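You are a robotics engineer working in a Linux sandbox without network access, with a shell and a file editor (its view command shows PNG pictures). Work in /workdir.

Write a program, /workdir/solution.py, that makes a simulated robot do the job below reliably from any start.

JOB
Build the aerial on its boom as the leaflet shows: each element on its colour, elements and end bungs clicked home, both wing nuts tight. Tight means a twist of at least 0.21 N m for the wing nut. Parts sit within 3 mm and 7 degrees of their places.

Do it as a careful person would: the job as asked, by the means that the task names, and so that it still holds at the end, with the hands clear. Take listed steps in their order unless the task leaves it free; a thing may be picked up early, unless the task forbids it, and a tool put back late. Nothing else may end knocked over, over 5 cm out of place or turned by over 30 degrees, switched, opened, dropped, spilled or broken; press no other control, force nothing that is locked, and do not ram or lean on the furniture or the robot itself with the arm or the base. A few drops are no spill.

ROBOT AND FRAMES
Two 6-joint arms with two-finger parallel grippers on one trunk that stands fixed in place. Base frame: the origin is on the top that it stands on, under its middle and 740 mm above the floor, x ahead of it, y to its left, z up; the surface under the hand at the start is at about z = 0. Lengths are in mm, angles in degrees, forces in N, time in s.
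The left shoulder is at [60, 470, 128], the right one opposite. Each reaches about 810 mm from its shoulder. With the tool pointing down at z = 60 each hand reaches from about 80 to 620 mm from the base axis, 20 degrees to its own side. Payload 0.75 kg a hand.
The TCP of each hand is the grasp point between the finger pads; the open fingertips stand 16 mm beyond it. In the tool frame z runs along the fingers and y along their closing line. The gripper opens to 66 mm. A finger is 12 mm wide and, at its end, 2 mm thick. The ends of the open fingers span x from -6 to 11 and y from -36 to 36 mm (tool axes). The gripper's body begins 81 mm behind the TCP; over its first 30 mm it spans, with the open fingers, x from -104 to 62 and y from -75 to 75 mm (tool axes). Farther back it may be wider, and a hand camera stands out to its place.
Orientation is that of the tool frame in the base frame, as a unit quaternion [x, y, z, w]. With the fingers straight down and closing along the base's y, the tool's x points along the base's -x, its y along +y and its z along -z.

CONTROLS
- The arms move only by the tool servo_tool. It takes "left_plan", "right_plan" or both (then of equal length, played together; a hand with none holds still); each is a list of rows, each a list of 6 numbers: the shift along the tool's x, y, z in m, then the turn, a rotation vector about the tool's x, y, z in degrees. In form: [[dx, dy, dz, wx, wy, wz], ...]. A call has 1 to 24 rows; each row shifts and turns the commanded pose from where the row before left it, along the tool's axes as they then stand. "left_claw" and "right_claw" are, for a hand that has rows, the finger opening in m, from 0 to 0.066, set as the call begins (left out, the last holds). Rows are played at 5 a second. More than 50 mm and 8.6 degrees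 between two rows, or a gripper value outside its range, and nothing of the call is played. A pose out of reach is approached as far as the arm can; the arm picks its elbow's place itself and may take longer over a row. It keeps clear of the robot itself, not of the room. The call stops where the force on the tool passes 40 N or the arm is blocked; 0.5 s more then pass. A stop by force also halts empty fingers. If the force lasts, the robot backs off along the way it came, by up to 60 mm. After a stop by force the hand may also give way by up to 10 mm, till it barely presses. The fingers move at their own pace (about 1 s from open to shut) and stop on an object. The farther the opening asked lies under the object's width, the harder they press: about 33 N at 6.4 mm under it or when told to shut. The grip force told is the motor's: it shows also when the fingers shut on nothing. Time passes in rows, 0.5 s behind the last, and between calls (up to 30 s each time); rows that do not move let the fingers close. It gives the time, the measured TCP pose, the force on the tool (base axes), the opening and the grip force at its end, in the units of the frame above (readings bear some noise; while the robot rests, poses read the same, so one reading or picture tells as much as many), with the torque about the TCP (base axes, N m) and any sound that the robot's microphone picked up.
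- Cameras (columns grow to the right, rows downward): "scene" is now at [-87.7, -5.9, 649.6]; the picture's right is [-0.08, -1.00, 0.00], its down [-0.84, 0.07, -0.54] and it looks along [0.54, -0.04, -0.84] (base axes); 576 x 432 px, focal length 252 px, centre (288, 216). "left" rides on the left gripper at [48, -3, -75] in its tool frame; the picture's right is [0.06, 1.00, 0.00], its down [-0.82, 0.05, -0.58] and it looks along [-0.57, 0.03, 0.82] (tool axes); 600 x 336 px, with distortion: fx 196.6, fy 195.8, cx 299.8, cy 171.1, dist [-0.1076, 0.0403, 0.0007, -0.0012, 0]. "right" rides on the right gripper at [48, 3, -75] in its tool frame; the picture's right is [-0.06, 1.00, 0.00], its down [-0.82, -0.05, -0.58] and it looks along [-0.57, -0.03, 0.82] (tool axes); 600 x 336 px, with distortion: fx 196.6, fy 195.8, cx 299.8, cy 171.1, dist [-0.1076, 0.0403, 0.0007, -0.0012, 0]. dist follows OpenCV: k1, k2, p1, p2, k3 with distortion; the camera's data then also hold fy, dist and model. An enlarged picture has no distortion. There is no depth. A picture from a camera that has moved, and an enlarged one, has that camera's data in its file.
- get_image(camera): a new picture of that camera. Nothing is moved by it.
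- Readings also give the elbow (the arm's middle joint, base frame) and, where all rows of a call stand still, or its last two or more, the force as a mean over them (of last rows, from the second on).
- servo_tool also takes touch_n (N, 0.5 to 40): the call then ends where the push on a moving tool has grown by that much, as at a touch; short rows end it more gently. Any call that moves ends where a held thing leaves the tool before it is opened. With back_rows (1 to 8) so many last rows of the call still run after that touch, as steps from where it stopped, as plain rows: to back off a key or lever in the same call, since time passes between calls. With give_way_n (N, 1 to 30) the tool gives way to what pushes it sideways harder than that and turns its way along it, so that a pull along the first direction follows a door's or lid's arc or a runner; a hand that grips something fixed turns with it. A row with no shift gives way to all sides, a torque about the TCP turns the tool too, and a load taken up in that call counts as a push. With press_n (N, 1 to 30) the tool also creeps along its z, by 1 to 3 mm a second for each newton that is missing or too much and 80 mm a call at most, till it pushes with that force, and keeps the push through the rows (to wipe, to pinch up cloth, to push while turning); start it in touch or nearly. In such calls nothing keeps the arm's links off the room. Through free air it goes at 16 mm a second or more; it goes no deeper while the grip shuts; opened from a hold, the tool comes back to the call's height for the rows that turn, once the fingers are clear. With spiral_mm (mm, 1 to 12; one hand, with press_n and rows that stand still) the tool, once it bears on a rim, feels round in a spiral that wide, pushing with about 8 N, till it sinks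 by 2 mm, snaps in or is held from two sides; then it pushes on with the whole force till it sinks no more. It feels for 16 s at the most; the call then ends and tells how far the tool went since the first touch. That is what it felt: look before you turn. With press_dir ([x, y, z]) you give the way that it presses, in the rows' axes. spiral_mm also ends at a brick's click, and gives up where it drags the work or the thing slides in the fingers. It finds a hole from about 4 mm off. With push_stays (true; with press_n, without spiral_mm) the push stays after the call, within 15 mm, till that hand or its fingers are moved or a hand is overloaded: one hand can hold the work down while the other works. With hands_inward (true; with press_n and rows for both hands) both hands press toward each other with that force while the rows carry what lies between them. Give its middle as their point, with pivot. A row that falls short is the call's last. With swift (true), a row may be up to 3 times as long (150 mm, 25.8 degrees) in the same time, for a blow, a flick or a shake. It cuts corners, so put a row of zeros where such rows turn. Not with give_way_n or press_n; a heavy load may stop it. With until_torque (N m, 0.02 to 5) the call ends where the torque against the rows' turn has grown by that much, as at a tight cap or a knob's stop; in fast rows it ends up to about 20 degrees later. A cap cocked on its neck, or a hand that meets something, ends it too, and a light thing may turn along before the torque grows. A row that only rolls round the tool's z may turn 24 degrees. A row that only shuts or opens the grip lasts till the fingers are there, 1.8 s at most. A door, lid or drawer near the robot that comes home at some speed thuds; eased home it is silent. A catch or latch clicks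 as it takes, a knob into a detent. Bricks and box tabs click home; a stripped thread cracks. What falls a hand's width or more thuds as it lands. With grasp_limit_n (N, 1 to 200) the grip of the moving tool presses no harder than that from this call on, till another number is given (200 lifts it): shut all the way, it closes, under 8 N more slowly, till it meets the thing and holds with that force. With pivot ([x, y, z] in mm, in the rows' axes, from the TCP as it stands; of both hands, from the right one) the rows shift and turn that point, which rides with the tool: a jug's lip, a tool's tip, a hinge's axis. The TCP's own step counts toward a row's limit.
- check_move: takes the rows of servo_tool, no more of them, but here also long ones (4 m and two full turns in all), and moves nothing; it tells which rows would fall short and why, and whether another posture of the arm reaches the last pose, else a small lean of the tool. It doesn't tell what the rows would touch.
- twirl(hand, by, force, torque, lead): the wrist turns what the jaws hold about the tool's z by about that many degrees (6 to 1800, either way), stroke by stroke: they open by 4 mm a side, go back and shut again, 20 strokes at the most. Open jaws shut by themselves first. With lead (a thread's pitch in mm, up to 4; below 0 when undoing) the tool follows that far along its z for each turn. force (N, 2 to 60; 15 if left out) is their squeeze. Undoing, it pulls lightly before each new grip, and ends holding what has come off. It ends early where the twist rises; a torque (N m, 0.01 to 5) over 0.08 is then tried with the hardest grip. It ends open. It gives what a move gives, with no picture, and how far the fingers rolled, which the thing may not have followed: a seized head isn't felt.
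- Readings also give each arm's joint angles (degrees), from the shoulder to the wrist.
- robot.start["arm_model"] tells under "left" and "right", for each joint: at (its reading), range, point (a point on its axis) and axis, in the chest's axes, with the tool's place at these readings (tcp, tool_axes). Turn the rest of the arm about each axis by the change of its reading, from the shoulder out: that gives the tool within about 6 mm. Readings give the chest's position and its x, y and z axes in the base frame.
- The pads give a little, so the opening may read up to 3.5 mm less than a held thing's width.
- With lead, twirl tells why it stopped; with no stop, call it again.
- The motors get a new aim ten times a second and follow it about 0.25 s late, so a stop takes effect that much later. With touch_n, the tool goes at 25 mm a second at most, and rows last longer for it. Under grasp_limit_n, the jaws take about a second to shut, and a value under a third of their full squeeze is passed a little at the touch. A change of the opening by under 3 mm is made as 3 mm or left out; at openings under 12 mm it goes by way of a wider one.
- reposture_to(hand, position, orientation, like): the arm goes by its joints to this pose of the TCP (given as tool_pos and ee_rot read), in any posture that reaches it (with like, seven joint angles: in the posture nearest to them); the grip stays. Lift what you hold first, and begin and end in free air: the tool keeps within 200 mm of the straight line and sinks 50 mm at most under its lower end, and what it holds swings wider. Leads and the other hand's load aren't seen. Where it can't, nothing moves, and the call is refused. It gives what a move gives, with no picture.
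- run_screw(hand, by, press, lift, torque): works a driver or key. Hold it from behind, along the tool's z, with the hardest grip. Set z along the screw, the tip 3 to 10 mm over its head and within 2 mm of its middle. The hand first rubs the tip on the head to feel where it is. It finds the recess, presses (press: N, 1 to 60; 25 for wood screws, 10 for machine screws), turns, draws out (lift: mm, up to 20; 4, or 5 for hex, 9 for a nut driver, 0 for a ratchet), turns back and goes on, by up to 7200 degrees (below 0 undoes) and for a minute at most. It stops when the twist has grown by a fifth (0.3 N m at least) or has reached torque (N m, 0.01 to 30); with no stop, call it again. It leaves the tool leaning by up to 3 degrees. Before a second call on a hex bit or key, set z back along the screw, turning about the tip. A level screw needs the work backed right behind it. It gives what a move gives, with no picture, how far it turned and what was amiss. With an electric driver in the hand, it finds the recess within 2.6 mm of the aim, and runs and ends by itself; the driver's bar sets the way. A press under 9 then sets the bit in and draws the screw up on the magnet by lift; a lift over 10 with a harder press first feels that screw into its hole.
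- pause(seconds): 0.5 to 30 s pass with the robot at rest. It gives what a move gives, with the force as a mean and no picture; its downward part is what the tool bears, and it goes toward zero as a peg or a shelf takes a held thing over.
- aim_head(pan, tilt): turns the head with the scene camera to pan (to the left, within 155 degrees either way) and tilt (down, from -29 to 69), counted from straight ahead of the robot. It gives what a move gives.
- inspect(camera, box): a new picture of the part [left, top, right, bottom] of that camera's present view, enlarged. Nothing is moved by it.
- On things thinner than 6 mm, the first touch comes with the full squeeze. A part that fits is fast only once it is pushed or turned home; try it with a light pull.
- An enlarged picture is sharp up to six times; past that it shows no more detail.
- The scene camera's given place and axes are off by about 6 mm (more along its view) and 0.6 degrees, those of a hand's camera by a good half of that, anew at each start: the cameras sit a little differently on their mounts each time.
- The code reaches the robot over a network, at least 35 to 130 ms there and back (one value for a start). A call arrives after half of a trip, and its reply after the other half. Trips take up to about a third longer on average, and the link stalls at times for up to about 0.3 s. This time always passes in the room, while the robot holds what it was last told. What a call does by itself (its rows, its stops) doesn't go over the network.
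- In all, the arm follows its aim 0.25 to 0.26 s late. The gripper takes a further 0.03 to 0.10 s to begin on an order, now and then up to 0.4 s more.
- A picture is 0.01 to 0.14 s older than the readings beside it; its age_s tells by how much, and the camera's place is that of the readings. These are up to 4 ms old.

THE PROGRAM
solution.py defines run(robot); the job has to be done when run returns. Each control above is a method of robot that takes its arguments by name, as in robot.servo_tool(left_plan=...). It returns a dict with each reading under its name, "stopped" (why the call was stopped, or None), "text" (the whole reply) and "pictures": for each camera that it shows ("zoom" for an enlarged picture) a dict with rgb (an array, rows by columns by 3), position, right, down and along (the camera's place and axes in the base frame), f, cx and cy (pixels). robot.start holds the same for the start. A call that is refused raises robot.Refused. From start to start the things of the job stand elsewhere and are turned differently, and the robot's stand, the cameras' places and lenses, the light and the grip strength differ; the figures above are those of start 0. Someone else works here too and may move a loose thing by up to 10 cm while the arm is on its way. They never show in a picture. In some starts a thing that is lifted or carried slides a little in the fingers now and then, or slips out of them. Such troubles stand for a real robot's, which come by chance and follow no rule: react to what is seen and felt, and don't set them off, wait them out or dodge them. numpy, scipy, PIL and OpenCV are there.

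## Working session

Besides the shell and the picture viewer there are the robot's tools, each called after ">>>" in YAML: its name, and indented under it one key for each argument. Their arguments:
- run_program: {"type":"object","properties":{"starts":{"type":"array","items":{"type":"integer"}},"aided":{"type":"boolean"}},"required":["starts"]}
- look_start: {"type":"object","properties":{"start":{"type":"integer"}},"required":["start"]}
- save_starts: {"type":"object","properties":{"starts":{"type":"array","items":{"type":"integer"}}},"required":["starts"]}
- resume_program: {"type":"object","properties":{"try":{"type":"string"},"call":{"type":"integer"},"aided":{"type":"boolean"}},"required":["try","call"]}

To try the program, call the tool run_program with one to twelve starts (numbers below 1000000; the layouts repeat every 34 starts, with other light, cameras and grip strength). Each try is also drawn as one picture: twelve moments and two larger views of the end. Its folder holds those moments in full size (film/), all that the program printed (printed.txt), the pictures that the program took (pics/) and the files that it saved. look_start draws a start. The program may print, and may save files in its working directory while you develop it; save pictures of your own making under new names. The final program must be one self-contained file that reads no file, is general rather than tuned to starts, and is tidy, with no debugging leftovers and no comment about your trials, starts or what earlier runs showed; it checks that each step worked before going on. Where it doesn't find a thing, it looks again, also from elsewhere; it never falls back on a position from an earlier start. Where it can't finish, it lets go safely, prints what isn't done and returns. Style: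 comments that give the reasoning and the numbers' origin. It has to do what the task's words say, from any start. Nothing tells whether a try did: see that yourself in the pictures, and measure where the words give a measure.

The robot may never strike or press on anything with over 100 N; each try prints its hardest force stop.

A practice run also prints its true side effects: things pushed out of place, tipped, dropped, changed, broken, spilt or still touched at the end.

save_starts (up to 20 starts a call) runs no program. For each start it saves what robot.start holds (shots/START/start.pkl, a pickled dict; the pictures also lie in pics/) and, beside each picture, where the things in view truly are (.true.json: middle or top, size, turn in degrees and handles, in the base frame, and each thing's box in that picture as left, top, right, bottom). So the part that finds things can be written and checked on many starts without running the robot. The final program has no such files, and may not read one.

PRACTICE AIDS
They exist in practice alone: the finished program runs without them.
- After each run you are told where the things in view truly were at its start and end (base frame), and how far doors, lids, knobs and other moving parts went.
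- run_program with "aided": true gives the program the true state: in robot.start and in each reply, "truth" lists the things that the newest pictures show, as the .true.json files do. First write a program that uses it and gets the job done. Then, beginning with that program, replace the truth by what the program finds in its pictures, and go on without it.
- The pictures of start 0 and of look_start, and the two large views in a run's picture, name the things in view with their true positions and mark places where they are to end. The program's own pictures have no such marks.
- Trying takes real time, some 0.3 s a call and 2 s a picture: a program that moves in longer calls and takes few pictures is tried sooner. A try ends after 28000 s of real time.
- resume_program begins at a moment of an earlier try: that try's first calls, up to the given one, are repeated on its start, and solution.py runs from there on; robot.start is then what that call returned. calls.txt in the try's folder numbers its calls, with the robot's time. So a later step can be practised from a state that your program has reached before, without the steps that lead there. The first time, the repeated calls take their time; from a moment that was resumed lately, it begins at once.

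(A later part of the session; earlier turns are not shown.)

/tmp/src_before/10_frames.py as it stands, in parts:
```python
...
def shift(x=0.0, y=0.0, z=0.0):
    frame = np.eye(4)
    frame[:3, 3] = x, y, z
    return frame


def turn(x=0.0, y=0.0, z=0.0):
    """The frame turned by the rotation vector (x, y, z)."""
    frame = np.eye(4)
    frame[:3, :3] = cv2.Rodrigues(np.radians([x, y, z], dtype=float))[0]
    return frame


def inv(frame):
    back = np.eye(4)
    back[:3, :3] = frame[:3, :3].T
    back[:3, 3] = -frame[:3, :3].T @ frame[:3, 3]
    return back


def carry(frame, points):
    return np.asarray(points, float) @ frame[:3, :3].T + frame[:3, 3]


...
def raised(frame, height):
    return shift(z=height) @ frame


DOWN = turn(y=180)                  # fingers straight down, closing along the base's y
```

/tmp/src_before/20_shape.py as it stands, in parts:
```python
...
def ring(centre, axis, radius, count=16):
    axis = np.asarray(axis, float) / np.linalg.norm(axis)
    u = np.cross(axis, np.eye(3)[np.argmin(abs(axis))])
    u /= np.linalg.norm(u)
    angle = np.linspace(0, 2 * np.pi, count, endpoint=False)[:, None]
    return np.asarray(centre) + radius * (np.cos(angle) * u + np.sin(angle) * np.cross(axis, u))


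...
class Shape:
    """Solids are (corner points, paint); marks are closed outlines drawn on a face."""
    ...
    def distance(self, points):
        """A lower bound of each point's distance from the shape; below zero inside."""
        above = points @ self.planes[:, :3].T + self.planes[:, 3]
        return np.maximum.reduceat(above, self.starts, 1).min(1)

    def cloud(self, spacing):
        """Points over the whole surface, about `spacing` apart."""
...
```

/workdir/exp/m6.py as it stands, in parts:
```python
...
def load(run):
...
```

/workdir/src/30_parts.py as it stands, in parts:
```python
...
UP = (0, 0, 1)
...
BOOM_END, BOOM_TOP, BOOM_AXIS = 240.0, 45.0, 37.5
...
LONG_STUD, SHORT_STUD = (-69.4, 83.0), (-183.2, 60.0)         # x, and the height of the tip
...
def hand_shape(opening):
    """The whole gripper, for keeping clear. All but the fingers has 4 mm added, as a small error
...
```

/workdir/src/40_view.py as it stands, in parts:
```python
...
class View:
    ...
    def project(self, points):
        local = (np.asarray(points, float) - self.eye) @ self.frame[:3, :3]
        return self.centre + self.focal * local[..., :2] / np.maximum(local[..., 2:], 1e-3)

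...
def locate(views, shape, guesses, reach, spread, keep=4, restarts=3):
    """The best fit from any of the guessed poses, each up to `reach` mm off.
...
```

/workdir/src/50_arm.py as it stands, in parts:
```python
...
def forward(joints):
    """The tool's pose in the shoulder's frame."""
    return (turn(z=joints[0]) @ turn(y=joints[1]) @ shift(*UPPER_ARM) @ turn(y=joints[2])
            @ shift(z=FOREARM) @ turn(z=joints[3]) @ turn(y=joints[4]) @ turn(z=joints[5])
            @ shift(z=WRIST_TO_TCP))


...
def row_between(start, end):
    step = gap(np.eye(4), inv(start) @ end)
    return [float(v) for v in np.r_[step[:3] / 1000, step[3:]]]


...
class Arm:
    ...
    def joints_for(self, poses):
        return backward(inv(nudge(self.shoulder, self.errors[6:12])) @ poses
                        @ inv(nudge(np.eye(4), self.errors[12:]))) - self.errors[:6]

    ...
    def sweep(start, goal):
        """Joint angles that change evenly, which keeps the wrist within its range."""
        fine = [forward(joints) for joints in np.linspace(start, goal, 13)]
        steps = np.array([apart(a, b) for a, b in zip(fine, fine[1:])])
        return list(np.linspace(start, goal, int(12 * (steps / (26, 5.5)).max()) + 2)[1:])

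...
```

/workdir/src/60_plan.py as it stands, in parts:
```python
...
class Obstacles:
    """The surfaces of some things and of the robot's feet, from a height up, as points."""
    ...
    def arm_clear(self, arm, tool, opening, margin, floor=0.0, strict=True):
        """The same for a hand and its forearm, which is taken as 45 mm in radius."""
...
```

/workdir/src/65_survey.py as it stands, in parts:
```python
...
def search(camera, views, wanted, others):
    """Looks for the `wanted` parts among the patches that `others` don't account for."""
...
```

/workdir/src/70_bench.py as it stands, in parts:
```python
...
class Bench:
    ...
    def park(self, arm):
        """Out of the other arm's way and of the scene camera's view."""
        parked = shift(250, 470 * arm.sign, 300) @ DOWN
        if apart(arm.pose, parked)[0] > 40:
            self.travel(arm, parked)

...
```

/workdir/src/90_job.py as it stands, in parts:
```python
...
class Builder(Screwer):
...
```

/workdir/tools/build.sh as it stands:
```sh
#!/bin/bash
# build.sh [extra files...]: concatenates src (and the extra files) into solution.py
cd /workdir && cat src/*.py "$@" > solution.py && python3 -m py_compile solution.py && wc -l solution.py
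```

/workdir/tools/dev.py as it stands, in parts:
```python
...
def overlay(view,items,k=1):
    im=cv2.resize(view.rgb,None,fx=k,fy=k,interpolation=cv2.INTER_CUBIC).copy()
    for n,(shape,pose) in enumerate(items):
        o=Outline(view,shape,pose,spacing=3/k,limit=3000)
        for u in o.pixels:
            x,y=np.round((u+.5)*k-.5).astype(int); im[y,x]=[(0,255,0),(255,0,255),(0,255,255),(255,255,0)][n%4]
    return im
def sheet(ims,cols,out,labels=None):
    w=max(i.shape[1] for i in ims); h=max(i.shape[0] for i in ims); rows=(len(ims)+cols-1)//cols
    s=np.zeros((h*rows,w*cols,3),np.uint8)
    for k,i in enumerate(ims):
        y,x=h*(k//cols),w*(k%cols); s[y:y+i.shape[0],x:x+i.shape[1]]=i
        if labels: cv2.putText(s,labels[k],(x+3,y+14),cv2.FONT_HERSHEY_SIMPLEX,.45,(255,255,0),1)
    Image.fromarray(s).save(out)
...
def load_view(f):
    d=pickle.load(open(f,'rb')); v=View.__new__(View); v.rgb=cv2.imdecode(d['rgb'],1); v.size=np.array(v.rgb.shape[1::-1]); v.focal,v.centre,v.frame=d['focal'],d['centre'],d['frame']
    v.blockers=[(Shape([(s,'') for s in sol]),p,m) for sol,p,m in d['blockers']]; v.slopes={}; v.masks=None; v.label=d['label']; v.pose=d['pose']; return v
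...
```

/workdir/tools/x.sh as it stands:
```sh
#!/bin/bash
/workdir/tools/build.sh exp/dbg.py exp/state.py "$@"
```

View /tmp/s1.png

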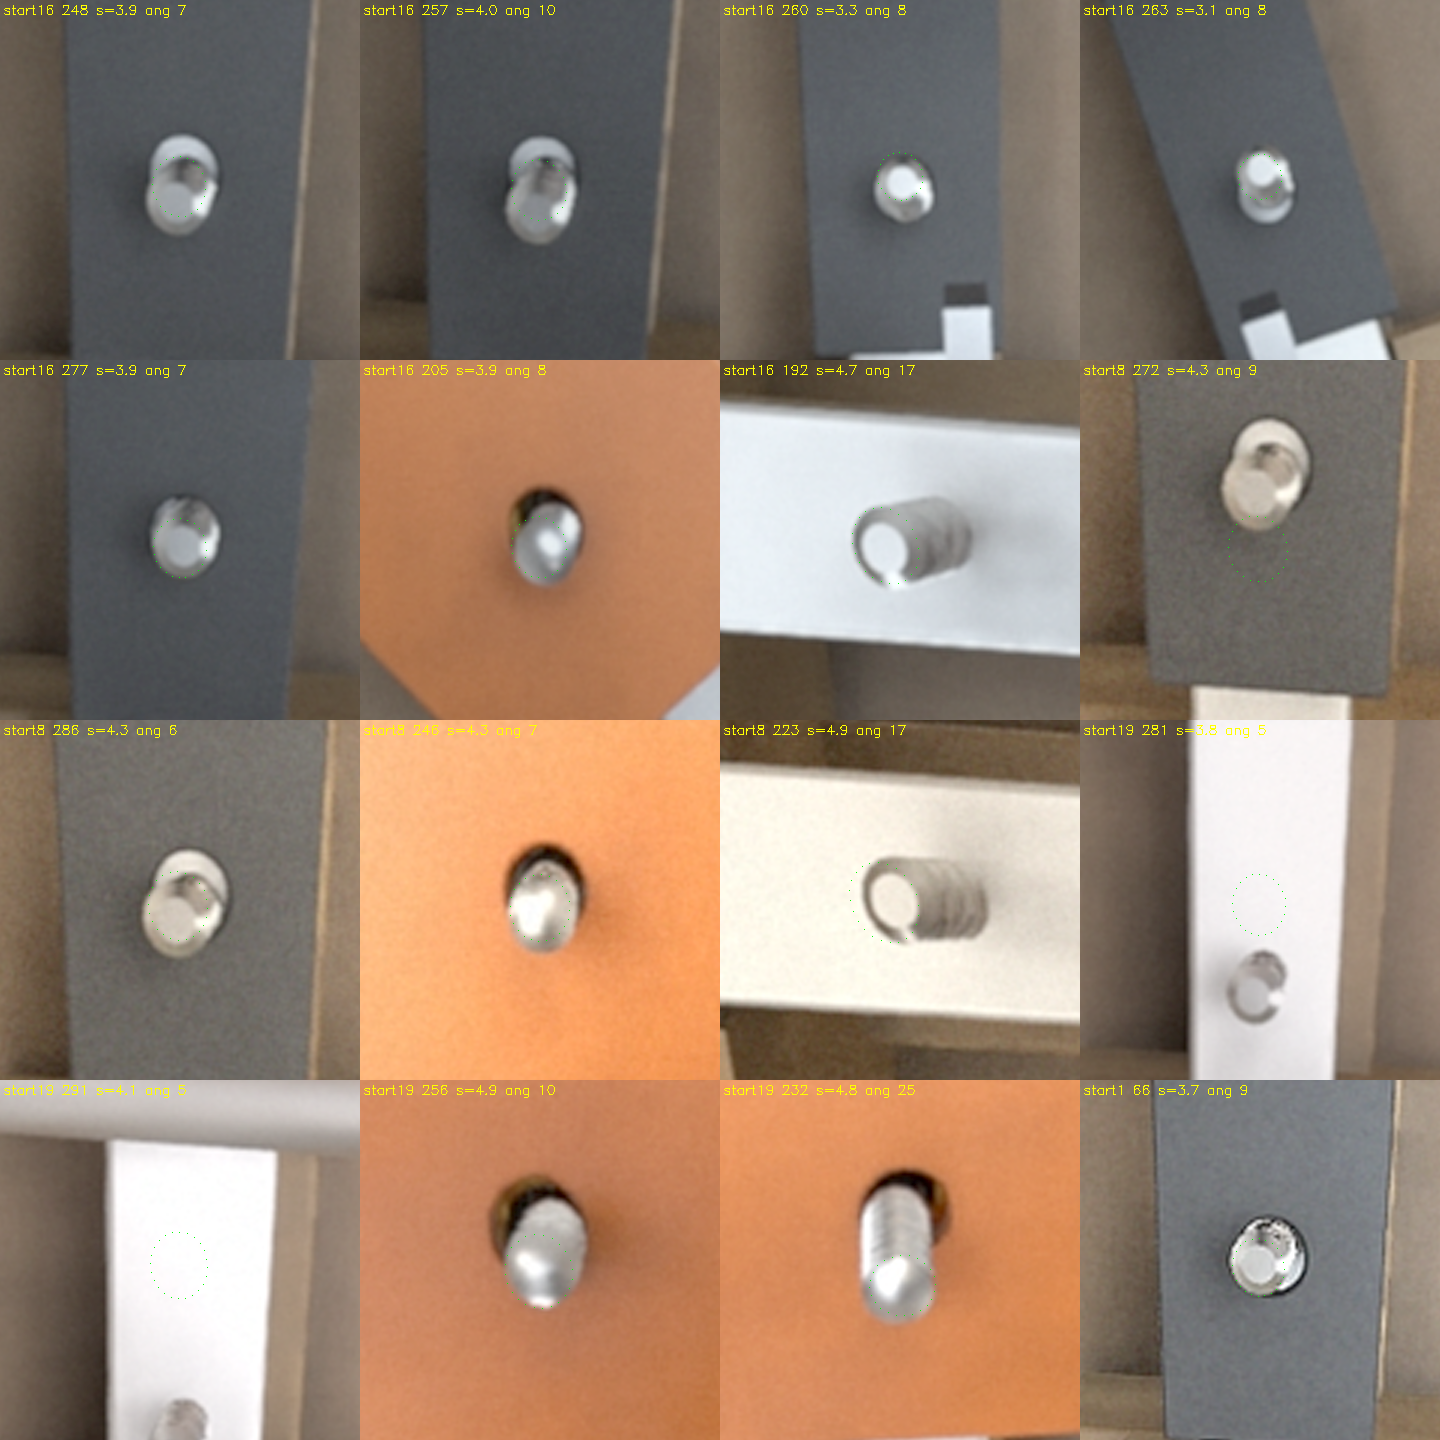

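```bash
cd /workdir && cat > exp/s2.py <<'E'
exec(open('/workdir/tools/dev.py').read())
import re,os
def stud_shape(x,tip,dome):
    if dome: cap=[ring((x,0,tip-2.5+2.5*np.sin(a)),UP,2.5*np.cos(a)) for a in np.radians([0,22,44,66])]
    else: cap=[ring((x,0,tip-.9),UP,2.5),ring((x,0,tip),UP,1.6)]
    return Shape([(np.vstack([ring((x,0,BOOM_TOP),UP,2.5)]+cap),'steel')])
L=[]
for r in sorted(glob.glob('/workdir/runs/03[6-9]_*')+glob.glob('/workdir/runs/040_*')):
    if not os.path.isdir(r): continue
    t=open(r+'/printed.txt').read().split('\n')
    for a,b in zip(t,t[1:]):
        m=re.match(r'\[v(\d+)\]  boom \S+ \[(.*?)\]',a)
        if m and 'peck' in b and os.path.exists(r+'/v%03d.pkl'%int(m[1])): L.append((r,int(m[1]),np.array(m[2].split(),float)))
ims=[];lab=[]
for r,n,d in L:
    v=load_view(r+'/v%03d.pkl'%n)
    k=2
    v.rgb=cv2.resize(v.rgb,None,fx=k,fy=k,interpolation=cv2.INTER_CUBIC); v.size=v.size*k; v.focal=v.focal*k; v.centre=(v.centre+.5)*k-.5
    x,t=min((LONG_STUD,SHORT_STUD),key=lambda s:np.linalg.norm(v.project(carry(v.pose,(s[0],0,s[1])))-v.size/2))
    S=stud_shape(x,t,t>70)
    guess=raised(v.pose,-d[2])
    t0=time.time()
    fit=locate([v],S,[guess],8,(2,2,.01,.01,.01,.01),keep=3,restarts=0)
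    tip=carry(fit.pose,(x,0,t)); c=v.project(tip-2*Z); h=50
    v.rgb=(255*(v.rgb/255.)**0.7).astype(np.uint8)
    im=overlay(v,[(S,fit.pose)],2); im=np.pad(im,((300,300),(300,300),(0,0)))
    a,b=(c*2+300).astype(int); ims.append(im[b-2*h:b+2*h,a-2*h:a+2*h])
    dd=(tip-carry(guess,(x,0,t)))[:2]
    lab.append('%s %d %.2f %.1f %.1f'%(r.split('start')[1],n,fit.support,*dd))
print(len(ims))
sheet(ims,8,'/tmp/s2.png',lab)
E
python3 exp/s2.py
```

```text
45
```

View /tmp/s2.png

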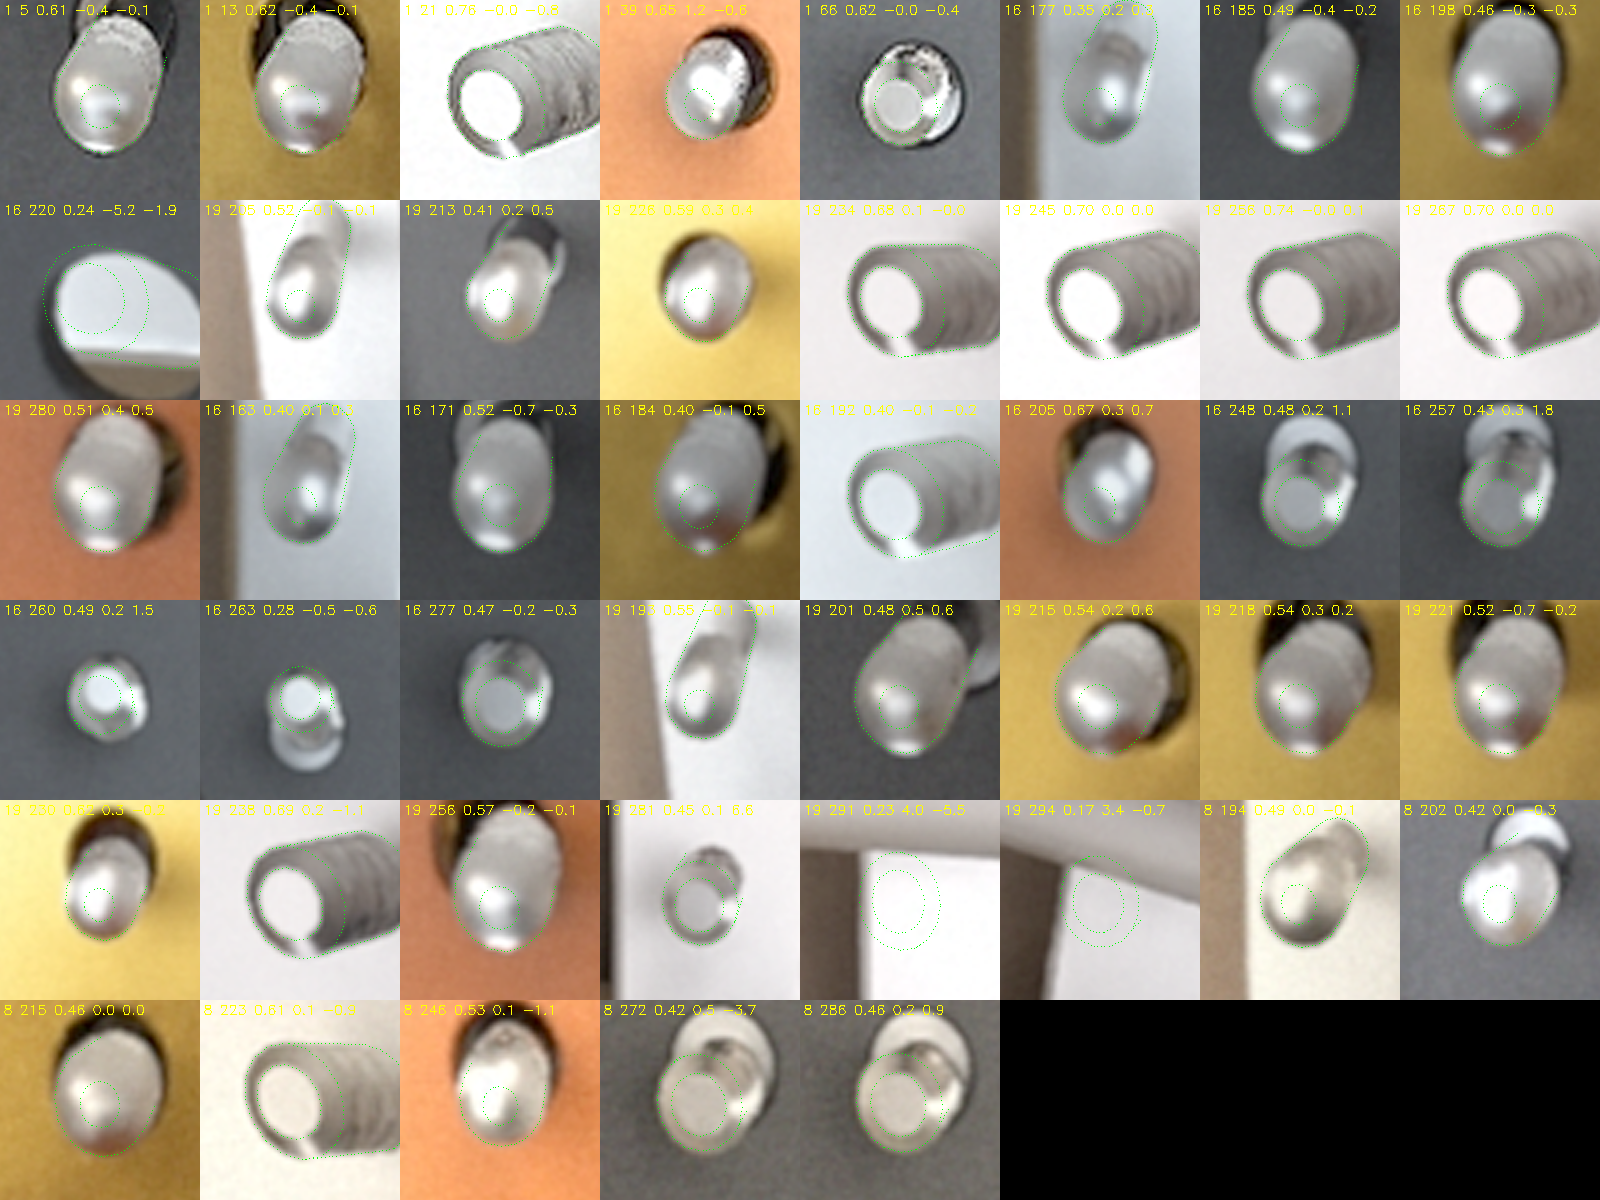

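```bash
cd /workdir && for r in runs/039_start16 runs/039_start19 runs/040_start16 runs/040_start19 runs/040_start8 runs/040_start9; do echo "== $r"; grep -n -E "gone|Trying again|^MOVE" $r/printed.txt | cut -c1-110 | grep -B1 -E "gone|Trying" | grep -v "^--" | head -40; done
```

```text
== runs/039_start16
98:MOVE 233 second bung left 0 mount [199.  10.  10.] mount
118:  gone first nut 0.0
311:MOVE 793 reflector left 0 mount [477. 357.  42.] mount
318:Trying again: the boom can't be made out
323:MOVE 830 reflector left 0 mount [255. 144.  39.] mount
330:Trying again: the boom can't be made out
335:MOVE 865 reflector left 0 mount [255. 147.  39.] mount
349:Trying again: the boom can't be made out
352:MOVE 913 first nut right 22 free [  58. -687.    6.] [ 260. -491.]
354:Trying again: the first nut is not where it was
364:MOVE 937 first nut right 29 move [ 238. -144.    7.] [200. -80.]
366:Trying again: out of reach
368:MOVE 953 first nut right 28 move [ 237. -142.    8.] [200. -80.]
369:Trying again: no clear way for the right hand
371:MOVE 962 first nut right 28 move [ 237. -142.    8.] [200. -80.]
372:Trying again: no clear way for the right hand
374:MOVE 971 first nut right 28 move [ 237. -142.    8.] [200. -80.]
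375:Trying again: no clear way for the right hand
== runs/039_start19
142:MOVE 345 red element right 10 move [ 382. -645.    9.] [ 470. -500.]
147:[v125]Trying again: no clear way for the right hand
152:MOVE 376 red element right 10 move [ 469. -500.    9.] [ 470. -500.]
154:Trying again: the red element is not where it was
344:MOVE 908 reflector left 0 mount [291. 239.  42.] mount
359:Trying again: the reflector is not in its place
364:MOVE 965 reflector left 0 mount [262.  68.  40.] mount
379:Trying again: the reflector is not in its place
384:MOVE 1027 reflector left 0 mount [261.  71.  40.] mount
399:Trying again: the reflector is not in its place
487:MOVE 1380 second nut left 0 mount [ 141. -110.   12.] mount
494:[v305]Trying again: the second nut has swung round in the fingers
496:[v306]Trying again: there is no room to put the second nut down
498:[v307]Trying again: there is no room to put the second nut down
500:[v308]Trying again: there is no room to put the second nut down
502:[v309]Trying again: there is no room to put the second nut down
== runs/040_start16
388:MOVE 1131 second nut right 28 move [111. -79.   8.] [110. -80.]
392:Trying again: the second nut is hemmed in
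418:MOVE 1239 second nut left 0 mount [111. -80.   9.] mount
439:Trying again: the second nut can't be mounted as it is held
444:MOVE 1336 second nut left 0 mount [466. 288.  11.] mount
469:Trying again: the second nut does not go home
== runs/040_start19
321:MOVE 852 cover left 0 mount [309. 139.  11.] [260.  70.]
329:  gone reflector 0.0
331:MOVE 881 cover right 0 mount [261.  68.  13.] mount
364:Trying again: the cover does not go home
473:MOVE 1352 second nut left 0 mount [ 141. -109.   12.] mount
490:Trying again: the second nut can't be mounted as it is held
495:MOVE 1428 second nut left 0 mount [470. 189.  10.] mount
515:Trying again: the second nut is not on its stud
605:MOVE 1622 second nut left 11 move [513.  87.   9.] [500. 130.]
607:Trying again: the second nut is not where it was
690:Trying again: the second nut is not to be found
774:Trying again: the second nut is not to be found
== runs/040_start8
151:MOVE 372 block right 0 mount [ 359. -154.    8.] [410. -20.]
153:Trying again: the block is not where it was
432:MOVE 1286 second nut left 0 mount [ 112. -109.   11.] mount
443:Trying again: the second nut can't be mounted as it is held
456:MOVE 1361 second nut left 0 mount [139. 250.  11.] mount
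469:Trying again: the second nut can't be mounted as it is held
474:MOVE 1413 second nut left 10 move [156. 224.  11.] [140. 250.]
476:Trying again: the second nut is not where it was
495:Trying again: the second nut is not to be found
513:Trying again: the second nut is not to be found
== runs/040_start9
139:MOVE 343 yellow element right 0 mount [ 376. -342.   12.] mount
175:Trying again: the yellow element does not go home
259:MOVE 665 white element right 11 move [ 261. -499.   12.] [ 260. -500.]
263:Trying again: the fingers missed the white element
265:MOVE 707 white element right 11 move [ 260. -499.   11.] [ 260. -500.]
269:Trying again: the fingers missed the white element
271:MOVE 749 white element right 10 move [ 260. -499.   11.] [ 260. -500.]
275:Trying again: the fingers missed the white element
277:MOVE 790 white element right 10 move [ 260. -500.    9.] [ 260. -500.]
281:Trying again: the fingers missed the white element
291:MOVE 854 white element right 11 move [ 261. -499.   11.] [ 260. -500.]
295:Trying again: the fingers missed the white element
```

```bash
cd /workdir && ls runs/040_start19 | grep -v "^v[0-9]" ; ls runs/040* -d; sed -n 418,482p runs/040_start19/printed.txt | cut -c1-170
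```

```text
calls.txt
film
film.png
log.txt
pics
printed.txt
solution.py
state1032.pkl
state1068.pkl
state1093.pkl
state1117.pkl
state1314.pkl
state1344.pkl
state142.pkl
state1420.pkl
state1477.pkl
state1630.pkl
state169.pkl
state1771.pkl
state1909.pkl
state222.pkl
state254.pkl
state309.pkl
state336.pkl
state364.pkl
state428.pkl
state454.pkl
state479.pkl
state520.pkl
state549.pkl
state604.pkl
state631.pkl
state670.pkl
state695.pkl
state728.pkl
state757.pkl
state801.pkl
state844.pkl
state872.pkl
state987.pkl
runs/040_start16
runs/040_start19
runs/040_start8
runs/040_start9
[v252]  spot first nut 0.62 [ 1.08 -0.41  1.62  0.5  -0.25  0.33]
[v253]  spot first nut 0.66 [ 0.   -0.25 -0.    0.14 -0.01 -0.08]
  closed 12.4 13.6 [-0.52  0.1   0.3  -0.14 -0.07 -0.22]
[v254]  grip first nut 0.65 [-0.66 -0.29  0.55  0.67 -0.1  -0.19] 12.4
[v255]  grip first nut 0.66 [-0.03 -0.09 -0.05  0.21  0.06 -0.06] 12.4
  aerial 0.4 [ 0.55  2.14 -0.52] [ 0.03  0.26 -0.45]
[v256]  boom 0.49 [ 1.33  1.66 -0.4 ] [0.04 0.3  0.12]
  peck [0. 0.] [ 1.59  0.13  2.94  0.15 -0.25 -0.24] past entry 3.6 [-1.7 -1.4  0.3]
   push [ 1.14  0.23 -0.28  0.27 -0.13 -0.22] [1.07 1.8  7.33]
[v257]  grip first nut 0.75 [-0.01  0.16 -0.37 -0.46 -0.8  -0.84] 12.4
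  push [ 1.14  0.23 -0.38  0.38 -0.24 -0.21] [-0.69 -0.94  7.68]
  aerial 0.4 [-0.62  2.31  1.23] [0.16 0.88 0.27]
[v258]  boom 0.5 [-0.62  2.2   1.24] [0.14 0.88 0.22]
  fork right 0 0
[v259]  nut 0.71 [-68.35   1.14  76.49] yaw -179
  stroke -128 160.0 False [-1.43  0.58 -3.51 -0.06 -0.02  0.02]
[v260]  nut 0.73 [-68.44   1.43  75.94] yaw -58
  stroke -69 160.0 False [-0.06 -1.21 -2.41 -0.12  0.24 -0.39]
[v261]  nut 0.69 [-70.11   1.3   75.49] yaw -63
  stroke -64 160.0 False [ 0.86 -1.62 -1.05 -0.14  0.08 -0.37]
[v262]  nut 0.68 [-70.32   0.97  74.94] yaw -63
  stroke -64 160.0 False [ 1.66  0.27  0.01  0.3  -0.31 -0.21]
[v263]  nut 0.68 [-73.8    0.72  74.14] yaw -63
  stroke -63 159.0 False [ 1.01 -0.35  1.39  0.11  0.12 -0.01]
[v264]  nut 0.66 [-70.59   0.75  73.93] yaw -63
  stroke -64 159.0 False [ 0.77 -1.54 -0.18 -0.07 -0.02  0.12]
[v265]  nut 0.66 [-70.32   0.74  74.05] yaw -63
  stroke -64 160.0 False [-0.04 -0.57 -1.59 -0.2   0.16  0.28]
[v266]  nut 0.67 [-68.14   0.94  73.99] yaw -60
  stroke -67 159.0 False [ 0.79 -1.23  2.47  0.07 -0.2   0.13]
[v267]  nut 0.65 [-70.16   0.92  73.47] yaw -62
  stroke -64 160.0 False [-0.54 -0.38 -0.49 -0.29  0.08  0.34]
[v268]  nut 0.63 [-70.71   0.86  72.75] yaw -63
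  stroke -64 160.0 False [ 2.2  -0.59  1.49  0.01 -0.12  0.16]
[v269]  nut 0.63 [-70.96   0.56  72.1 ] yaw -63
  stroke -64 160.0 False [ 0.59 -1.45 -0.63 -0.29  0.09  0.38]
[v270]  nut 0.62 [-70.34   0.91  71.85] yaw -62
  stroke -64 94.0 True [ 3.12 -0.61  1.86  0.18 -0.03  0.15]
   twist 99.0 0.23 12.0 [1.44 1.16 2.82] [ 0.54  0.25  1.58  0.06 -0.18  0.28]
   twist 105.0 0.29 12.2 [-1.09 -2.31  0.69] [ 0.71  0.31  1.26  0.35 -0.27  0.23]
   twist 111.0 0.27 12.2 [-1.69 -2.87 -0.3 ] [ 0.04 -0.05  1.58  0.12 -0.13  0.28]
   twist 117.0 0.35 12.2 [-1.08 -2.26  1.63] [ 0.23 -0.05  1.56  0.18  0.03  0.2 ]
   twist 123.0 0.37 12.2 [-0.66 -2.07  3.91] [ 0.28  0.16  1.49  0.06 -0.11  0.31]
   twist 130.0 0.41 12.4 [ 0.29 -0.96  5.94] [-0.09  0.14  1.41  0.3  -0.51  0.45]
   twist 136.0 0.51 12.4 [ 1.75  0.25 11.61] [ 0.16  0.37  1.3  -0.15  0.07  0.36]
[v271]  nut 0.56 [-70.73   0.71  71.68] yaw -49
STATE 1314 wall 2128 cpu 274 sim 2300
MOVE 1322 second nut right 29 move [ 123. -276.    7.] [ 140. -110.]
[v272]  spot second nut 0.65 [-1.96 -0.08  2.23 -0.5   0.45  0.42]
[v273]  spot second nut 0.67 [-0.7   0.71  0.05  0.21  0.2   0.07]
  closed 7.1 8.2 [ 0.45 -0.3   0.32  0.02  0.17 -0.09]
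[v274]  grip second nut 0.76 [-0.25 -0.61  0.99  0.75  0.29  1.1 ] 7.1
[v275]  grip second nut 0.66 [ 0.42 -0.35  0.34  0.32  1.32  1.42] 6.9
[v276]  spot second nut 0.63 [0.8  1.42 3.03 0.42 0.61 0.61]
STATE 1344 wall 2164 cpu 276 sim 2347
MOVE 1352 second nut left 0 mount [ 141. -109.   12.] mount
[v277]  spot second nut 0.65 [ 0.43 -3.85  2.72 -0.54  0.41 -0.13]
[v278]  spot second nut 0.67 [-0.24 -0.24 -0.03 -0.   -0.12 -0.16]
  closed 12.4 13.6 [-0.13 -1.17  0.11 -0.44  0.05 -0.14]
[v279]  grip second nut 0.68 [ 0.17  0.11  0.71 -0.6  -0.54 -0.29] 12.4
[v280]  grip second nut 0.62 [-0.42 -0.08  0.59  0.33 -0.63  0.23] 12.4
  aerial 0.44 [7.15 0.22 0.35] [ 0.05 -0.1  -0.45]
[v281]  boom 0.8 [7.15 0.29 0.36] [ 0.05 -0.11 -0.45]
  peck [0. 0.] [ 0.53 -0.56  5.49 -0.25 -0.32 -0.02] past entry 1.0 [-1.1  0.9  0.5]
   push [ 0.4  -1.67  3.91 -0.66 -0.57 -0.11] [ 0.61 -1.19  0.18]
```

```bash
cd /workdir && cat > exp/e30.py <<'E'

def run(robot):
    rng=np.random.default_rng(1)
    b=Builder(robot); out=[]
    ob=Obstacles([])
    for arm in b.arms: b.park(arm)
    for arm in b.arms:
        n=0
        while n<260:
            if n%3==2: c=np.zeros(2); r=rng.uniform(70,220); a=rng.uniform(-110,110)
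            else: c=arm.shoulder[:2,3]; r=rng.uniform(120,300); a=rng.uniform(-100,100)
            p=np.r_[c+r*np.array([np.cos(np.radians(a)),np.sin(np.radians(a))]),rng.uniform(15,130)]
            d=rng.uniform(0,2*np.pi); lean=rng.choice([0,18,32,45])
            tool=shift(*p)@turn(lean*np.cos(d),lean*np.sin(d))@turn(z=rng.uniform(0,360))@DOWN
            if not ob.arm_clear(arm,tool,arm.opening,2,-3): continue
            n+=1
            path=arm.sweep(arm.joints,arm.joints_for(tool))
            path=[arm.joints]+[path[k] for k in np.linspace(0,len(path)-1,12).astype(int)]
            P=[forward(j) for j in path]
            try: r=robot.check_move(**{arm.side+'_plan':[row_between(a,b) for a,b in zip(P,P[1:])]}); text=r['text']
            except robot.Refused as e: text='REFUSED '+str(e)
            out.append((arm.side,tool,arm.joints_for(tool),text))
            if n<4: print(text)
    pickle.dump(out,open('cm.pkl','wb'))
E
tools/x.sh exp/e30.py
```

```text
2404 solution.py
```

>>> run_program:
  starts: [9]
  aided: true

```text
start 9: the program ran to its end; ended at 51 s after 522 calls; force stops 0; side effects: none; picture: runs/041_start9/film.png
truly, at the start (base frame, mm): 
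truly, at the end (base frame, mm): 
every row is in reach
every row is in reach
every row is in reach
every row is in reach
every row is in reach
every row is in reach
```

```bash
cd /workdir && cat > exp/c1.py <<'E'
exec(open('/workdir/tools/dev.py').read())
D=pickle.load(open('/workdir/runs/041_start9/cm.pkl','rb'))
import re
rows=[]
for side,tool,j,text in D:
    bad='every row is in reach' not in text
    last='row 12' in text or bool(re.search(r'12',text.split('(')[0]))
    s=1 if side=='left' else -1
    H=hand_shape(66)
    col=np.array([(60,470*s,z) for z in np.arange(0,260,10)]); post=np.array([(-60*z/400,0,z) for z in np.arange(0,400,10)])
    dc=H.distance(carry(inv(tool),col)).min(); dp=H.distance(carry(inv(tool),post)).min()
    ax=np.linspace(tool[:3,3],carry(tool,(0,0,-200)),20)
    da=np.hypot(*(ax[:,:2]-(60,470*s)).T).min()
    rows.append((bad,dc,dp,da,j,tool[:3,3],text,side))
print(sum(r[0] for r in rows),len(rows))
print(collections.Counter(re.sub(r'[\d.]+','N',r[6])[:200] for r in rows).most_common(8))
for r in sorted([r for r in rows if r[0]],key=lambda r:-min(r[1],r[2]))[:25]: print(r[7],round(r[1]),round(r[2]),round(r[3]),r[4].round(),r[5].round(),r[6][:130].replace('\n',' '))
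for lo in range(70,240,10):
    sel=[r for r in rows if lo<=r[1]<lo+10 and r[1]<r[2]+100]; print('col',lo,len(sel),sum(r[0] for r in sel))
for lo in range(120,172,4):
    sel=[r for r in rows if lo<=r[4][2]<lo+4]; print('j3',lo,len(sel),sum(r[0] for r in sel))
E
python3 exp/c1.py
```

```text
16 520
[('every row is in reach', 504), ("right hand would fall short: row N (row N: the arm would meet the robot's body; short by N mm and N degrees; no clear posture reaches the last pose from here; it does with the tool turned by [-N, N, N", 4), ("left hand would fall short: row N (row N: the arm would meet the robot's body; short by N mm and N degrees; no clear posture reaches the last pose from here; it does with the tool turned by [N, N, -N]", 2), ("right hand would fall short: row N (row N: the arm would meet the robot's body; short by N mm and N degrees; no clear posture reaches the last pose from here; it does with the tool turned by [N, N, -N", 2), ("right hand would fall short: row N (row N: the arm would meet the robot's body; short by N mm and N degrees; no clear posture reaches the last pose from here)", 2), ("left hand would fall short: row N (row N: the arm would meet the robot's body; short by N mm and N degrees; no clear posture reaches the last pose from here)", 1), ("left hand would fall short: row N (row N: the arm would meet the robot's body; short by N mm and N degrees; another posture of the arm reaches the last pose)", 1), ("left hand would fall short: row N (row N: the arm would meet the robot's body; short by N mm and N degrees; no clear posture reaches the last pose from here; it does with the tool turned by [N, N, N] ", 1)]
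right 66 201 137 [ 44. -19. 146.   3.  70.  28.] [ 152. -368.   57.] right hand would fall short: row 12 (row 12: the arm would meet the robot's body; short by 12.0 mm and 1.0 degrees; no clear postu
left 66 298 174 [ 50. -21. 152.   0.  49. -74.] [171. 604.  34.] left hand would fall short: row 12 (row 12: the arm would meet the robot's body; short by 11.0 mm and 4.0 degrees; no clear postur
right 64 334 134 [  -7.   -5.  138.   15.   90. -142.] [ 188. -432.   86.] right hand would fall short: row 12 (row 12: the arm would meet the robot's body; short by 7.0 mm and 5.0 degrees; no clear postur
left 60 231 161 [-17. -10. 148. -34.  77. 157.] [140. 330.  69.] left hand would fall short: row 12 (row 12: the arm would meet the robot's body; short by 10.0 mm and 5.0 degrees; no clear postur
left 57 158 132 [ -73.  -22.  163.   52.   38. -128.] [205. 334.  27.] left hand would fall short: row 12 (row 12: the arm would meet the robot's body; short by 20.0 mm and 3.0 degrees; no clear postur
left 57 274 155 [  11.  -27.  154.    0.   52. -102.] [212. 501.  39.] left hand would fall short: row 12 (row 12: the arm would meet the robot's body; short by 23.0 mm and 9.0 degrees; no clear postur
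left 56 250 157 [-26. -19. 148. -15.  64. 135.] [174. 363.  51.] left hand would fall short: row 12 (row 12: the arm would meet the robot's body; short by 13.0 mm and 7.0 degrees; no clear postur
right 56 180 163 [  52.  -23.  155.    0.   48. -129.] [ 161. -342.   28.] right hand would fall short: row 12 (row 12: the arm would meet the robot's body; short by 24.0 mm and 14.0 degrees; no clear post
right 53 246 161 [  6.  -8. 157.  49.  61.  -6.] [ 167. -325.   35.] right hand would fall short: row 12 (row 12: the arm would meet the robot's body; short by 26.0 mm and 6.0 degrees; no clear postu
left 52 347 132 [ 93. -40. 151.   0.  69. -33.] [ 53. 602.  89.] left hand would fall short: row 12 (row 12: the arm would meet the robot's body; short by 22.0 mm and 8.0 degrees; no clear postur
right 50 367 142 [-82.  -8. 152.  33.  74.  -3.] [ 175. -553.   51.] right hand would fall short: row 11, 12 (row 11: the arm would meet the robot's body; short by 11.0 mm and 7.0 degrees; no clear p
right 43 230 140 [  39.  -20.  151.  -26.   73. -166.] [ 200. -461.   67.] right hand would fall short: row 12 (row 12: the arm would meet the robot's body; short by 7.0 mm and 8.0 degrees; no clear postur
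right 196 35 439 [ 84.  25.  96.  11.  43. 116.] [86. 25. 28.] right hand would fall short: row 12 (row 12: the arm would meet the robot's body; short by 7.0 mm and 0.0 degrees; no clear postur
right 30 186 135 [ 47. -33. 149. -16.  73. 168.] [ 183. -415.   89.] right hand would fall short: row 12 (row 12: the arm would meet the robot's body; short by 16.0 mm and 8.0 degrees; no clear postu
right 215 25 401 [  77.   24.   99.   42.   80. -153.] [ 19. -71.  77.] right hand would fall short: row 12 (row 12: the arm would meet the robot's body; short by 9.0 mm and 2.0 degrees; no clear postur
left 211 24 369 [-119.   17.  110.   34.   67.  -51.] [-23. 111.  45.] left hand would fall short: row 12 (row 12: the arm would meet the robot's body; short by 76.0 mm and 12.0 degrees; another postur
col 70 32 0
col 80 33 0
col 90 35 0
col 100 45 0
col 110 32 0
col 120 18 0
col 130 35 0
col 140 26 0
col 150 20 0
col 160 21 0
col 170 7 0
col 180 9 0
col 190 4 0
col 200 3 0
col 210 1 0
col 220 1 0
col 230 0 0
j3 120 25 0
j3 124 48 0
j3 128 42 0
j3 132 45 0
j3 136 51 1
j3 140 38 0
j3 144 46 2
j3 148 34 6
j3 152 20 2
j3 156 13 1
j3 160 4 1
j3 164 0 0
j3 168 0 0
```

```bash
cd /workdir && sed -n 376,424p runs/040_start16/printed.txt | cut -c1-150; grep MOVE runs/040_start8/printed.txt runs/040_start19/printed.txt | cut -d: -f2-
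```

```text
   twist 47.0 0.5 12.6 [-0.4  -1.62 10.94] [-0.2  -1.31  1.22 -0.31 -0.01 -0.2 ]
   twist 53.0 0.5 12.6 [-1.89 -0.23  7.6 ] [-0.28 -1.28  1.12 -0.27  0.04 -0.21]
[v221]  nut 0.57 [-69.27   0.02  73.02] yaw 103
STATE 1094 wall 1811 cpu 191 sim 1964
MOVE 1102 second nut right 17 move [ 91. -91.   7.] [110. -71.]
[v222]  spot second nut 0.67 [-1.6  -0.53  1.16  0.79 -1.45 -0.74]
[v223]  spot second nut 0.72 [-0.25 -0.02  0.14 -0.98  1.34 -0.41]
  closed 7.2 8.2 [ 0.3  -0.15 -0.88 -0.1   0.12 -0.12]
[v224]  grip second nut 0.55 [ -1.21   0.14  -1.66 -12.46  -0.16  -0.38] 7.2
[v225]  grip second nut 0.75 [ 0.15 -0.16 -0.4  -0.65 -0.42  0.18] 7.2
[v226]  spot second nut 0.77 [ 1.84  0.85  1.39  0.89 16.22 -5.96]
STATE 1123 wall 1848 cpu 194 sim 2013
MOVE 1131 second nut right 28 move [111. -79.   8.] [110. -80.]
[v227]  spot second nut 0.68 [-0.53  0.02  0.29  0.26  1.2   0.3 ]
[v228]  spot second nut 0.78 [ 0.49  0.26 -0.6  -0.17  0.04  0.09]
  closed 7.2 8.2 [-0.52  1.92  0.99  0.38  0.01  0.45]
Trying again: the second nut is hemmed in
STATE 1148 wall 1875 cpu 195 sim 2058
MOVE 1157 second nut right 35 move [110. -77.   9.] [110. -71.]
[v229]  spot second nut 0.57 [ 0.42 -1.2   0.55  0.47  0.9  -1.  ]
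[v230]  spot second nut 0.68 [-0.17  0.13 -1.34 -0.32 -1.16 -0.48]
  closed 7.2 8.2 [ 0.35 -0.13 -0.99 -0.1  -0.23  0.12]
[v231]  grip second nut 0.69 [-1.4   0.12 -1.43  1.18  0.03 -0.41] 7.2
[v232]  grip second nut 0.76 [ 0.09  0.1  -0.19  0.22 -0.09 -0.4 ] 7.2
[v233]  spot second nut 0.62 [ 2.9   0.35  1.82  0.5  16.18 -0.79]
STATE 1178 wall 1912 cpu 199 sim 2108
MOVE 1186 second nut right 35 move [113. -80.   9.] [110. -71.]
[v234]  spot second nut 0.59 [ 0.2  -0.18  0.49  0.4   1.52  0.16]
[v235]  spot second nut 0.7 [-0.04 -0.1  -0.85 -0.12 -0.37 -0.35]
  closed 6.8 8.2 [-0.15  0.28  0.45  0.09 -0.16  0.06]
[v236]  grip second nut 0.65 [-0.01  0.37  0.99  1.15  5.26 -0.84] 6.8
[v237]  grip second nut 0.72 [ 0.08 -0.04 -0.51 -0.34 -0.82 -0.48] 6.8
[v238]  spot second nut 0.66 [ -2.78  -0.65   1.99   0.59 -15.6   -0.97]
STATE 1205 wall 1944 cpu 204 sim 2152
MOVE 1213 second nut right 10 move [107. -81.   9.] [110. -80.]
[v239]  spot second nut 0.68 [ 0.91 -0.38 -0.38 -0.14 -1.76 -0.33]
[v240]  spot second nut 0.78 [-0.22  0.42 -0.34 -0.57  0.25 -0.18]
  closed 7.2 8.2 [ 0.97  0.41 -0.54 -0.08 -0.14  0.1 ]
[v241]  grip second nut 0.78 [ 1.83 -0.16 -1.16  0.12  0.5  -0.78] 7.2
[v242]  grip second nut 0.79 [-0.47 -0.14  0.98  0.47 -1.23  0.44] 7.2
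[v243]  spot second nut 0.66 [ 0.64 -0.14  0.19  0.69  0.02 -0.86]
STATE 1231 wall 1977 cpu 206 sim 2197
MOVE 1239 second nut left 0 mount [111. -80.   9.] mount
[v244]  spot second nut 0.7 [ 0.56  0.02  1.55 -0.29 -0.07  0.23]
[v245]  spot second nut 0.72 [-0.04  0.12 -0.38 -0.11  0.    0.13]
  closed 12.2 13.6 [ 0.05 -0.25  1.26 -0.32  0.06  0.07]
[v246]  grip second nut 0.65 [ 0.31  0.07  0.56 -0.25  0.62  0.24] 12.2
[v247]  grip second nut 0.7 [-0.45 -0.04  0.6   0.09 -0.83 -0.12] 12.2
  aerial 0.79 [ 0.95  1.11 -1.71] [0.09 0.02 0.15]
MOVE 151 first bung left 10 move [116. -47.  12.] [104. -60.]
MOVE 179 first bung right 0 mount [108. -50.  11.] mount
MOVE 235 second bung left 12 move [172.   5.  12.] [170.  40.]
MOVE 266 second bung right 10 move [169.  39.  13.] [104. 140.]
MOVE 297 second bung left 0 mount [110. 130.   9.] mount
MOVE 345 green element right 32 free [311. -61.   9.] [ 210. -104.]
MOVE 372 block right 0 mount [ 359. -154.    8.] [410. -20.]
MOVE 388 red element right 10 move [ 398. -546.    9.] [ 320. -500.]
MOVE 413 red element right 0 mount [ 323. -499.   14.] mount
MOVE 456 yellow element right 11 move [  48. -225.    9.] [ 110. -260.]
MOVE 483 yellow element right 0 mount [ 108. -257.   13.] mount
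MOVE 519 green element right 10 move [ 207. -106.   11.] [ 170. -200.]
MOVE 549 green element right 0 mount [ 170. -199.   12.] mount
MOVE 588 blue element right 10 move [ 459. -425.    9.] [ 440. -410.]
MOVE 626 blue element right 0 mount [ 441. -409.   13.] mount
MOVE 664 white element right 12 move [ 388. -281.    9.] [ 356. -310.]
MOVE 693 white element right 11 move [ 352. -319.   12.] [ 350. -320.]
MOVE 721 white element right 0 mount [ 347. -323.   13.] mount
MOVE 757 dipole left 0 mount [275. 445.   9.] mount
MOVE 808 block right 0 mount [ 409. -236.    8.] mount
MOVE 853 cover right 0 mount [  91. -149.   11.] [ 110. -110.]
MOVE 879 cover left 0 mount [ 110. -111.   12.] mount
MOVE 922 reflector left 0 mount [ 14. 195.  42.] mount
MOVE 963 first nut right 12 move [422. -79.   7.] [ 415. -162.]
MOVE 999 first nut right 36 free [ 411. -171.    8.] [ 405. -162.]
MOVE 1024 first nut right 29 move [ 411. -171.    7.] [ 110. -110.]
MOVE 1054 first nut left 0 mount [ 109. -110.   11.] mount
MOVE 1259 second nut right 11 move [ 185. -486.    7.] [ 110. -110.]
MOVE 1286 second nut left 0 mount [ 112. -109.   11.] mount
MOVE 1334 second nut left 10 move [139. 219.  12.] [140. 250.]
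MOVE 1361 second nut left 0 mount [139. 250.  11.] mount
MOVE 1413 second nut left 10 move [156. 224.  11.] [140. 250.]
MOVE 150 first bung left 10 move [317.  30.  12.] [270.  34.]
MOVE 178 first bung right 5 mount [259.  40.   9.] mount
MOVE 231 second bung right 11 move [261. -68.  12.] [266. -60.]
MOVE 262 second bung left 5 mount [260. -49.   8.] mount
MOVE 318 first nut right 17 move [ 441. -274.    7.] [ 230. -311.]
MOVE 344 red element right 10 move [ 382. -644.    9.] [ 470. -470.]
MOVE 371 red element right 0 mount [ 472. -468.   12.] mount
MOVE 436 yellow element right 12 move [ 386. -389.    9.] [ 470. -398.]
MOVE 461 yellow element right 10 move [ 470. -410.    9.] [ 470. -410.]
MOVE 487 yellow element right 0 mount [ 471. -410.   11.] mount
MOVE 528 green element right 10 move [ 337. -478.    9.] [ 350. -470.]
MOVE 556 green element right 0 mount [ 349. -468.   12.] mount
MOVE 612 blue element right 11 move [ 539. -590.    9.] [ 500. -500.]
MOVE 639 blue element right 0 mount [ 498. -502.   11.] mount
MOVE 677 white element right 11 move [ 209. -473.    9.] [ 260. -440.]
MOVE 703 white element right 0 mount [ 261. -436.   13.] mount
MOVE 735 dipole left 0 mount [464. 400.   9.] [260.  10.]
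MOVE 765 dipole right 0 mount [262.  10.  11.] mount
MOVE 809 block right 0 mount [ 256. -203.    8.] mount
MOVE 852 cover left 0 mount [309. 139.  11.] [260.  70.]
MOVE 881 cover right 0 mount [261.  68.  13.] mount
MOVE 995 cover right 0 mount [260.  71.  12.] mount
MOVE 1040 reflector left 0 mount [346. 312.  42.] mount
MOVE 1076 first nut right 35 move [ 234. -319.    7.] [ 230. -311.]
MOVE 1100 first nut right 10 move [ 228. -317.   10.] [ 230. -320.]
MOVE 1124 first nut right 0 mount [ 230. -321.   10.] mount
MOVE 1322 second nut right 29 move [ 123. -276.    7.] [ 140. -110.]
MOVE 1352 second nut left 0 mount [ 141. -109.   12.] mount
MOVE 1428 second nut left 0 mount [470. 189.  10.] mount
MOVE 1622 second nut left 11 move [513.  87.   9.] [500. 130.]
```

```bash
cd /workdir && cat >> exp/c1.py <<'E'
print('---')
H=hand_shape(66); cl=H.cloud(5)
out=[]
for (side,tool,j,text),r in zip(D,rows):
    s=1 if side=='left' else -1
    P=carry(tool,cl)
    d=np.hypot(P[:,0]-60,P[:,1]-470*s); k=d.argmin()
    e=np.hypot(P[:,0]+60*P[:,2]/400,P[:,1]); m=e.argmin()
    out.append((r[0],d[k],P[k,2],e[m],P[m]))
print('column'); 
for o in sorted(out,key=lambda o:o[1])[:45]: print(o[0],round(o[1]),round(o[2]),end=' | ')
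print('\npost')
for o in sorted(out,key=lambda o:o[3])[:25]: print(o[0],round(o[3]),o[4].round(),end=' | ')
E
python3 exp/c1.py | sed -n '/---/,$p'
```

```text
---
column
False 18 330 | False 39 180 | True 40 224 | False 42 202 | False 43 222 | False 45 241 | False 46 261 | True 46 168 | False 49 224 | False 49 186 | False 51 258 | False 52 305 | False 52 243 | False 53 233 | False 56 312 | False 56 230 | False 56 273 | False 58 285 | False 59 193 | True 59 329 | False 61 346 | False 63 254 | False 64 187 | False 65 197 | False 69 288 | True 69 107 | False 70 245 | False 72 247 | False 72 205 | True 73 122 | True 73 82 | False 73 196 | False 74 197 | False 74 229 | True 76 86 | False 77 118 | False 78 212 | True 78 150 | False 79 208 | False 79 101 | True 80 139 | False 80 297 | True 81 142 | False 81 208 | False 83 261 | 
post
False 29 [-10.  25. 159.] | False 29 [ -9.  18. 207.] | False 29 [-11.  28. 122.] | True 31 [-44.  22. 156.] | False 32 [ -3. -24. 158.] | False 33 [  2.   3. 210.] | True 34 [  4. -22. 145.] | False 35 [ -8. -26. 211.] | False 35 [  5.  -7. 194.] | False 36 [ -2. -20. 211.] | False 36 [ 14.  16. 126.] | False 38 [ -4.  36. 105.] | False 38 [-23.  35. 251.] | False 38 [  4.  20. 185.] | False 40 [ 13.   7. 170.] | True 40 [ 22. -22.  74.] | False 40 [  7.  15. 202.] | False 43 [-10.  43.  97.] | False 43 [ 23.  -0. 135.] | False 43 [ 14.  21. 162.] | False 44 [ 18.  10. 165.] | False 44 [ -2.  41. 132.] | False 45 [ 29. -10.  94.] | False 45 [ -4. -41. 146.] | False 46 [ 11.  29. 161.] | 
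```

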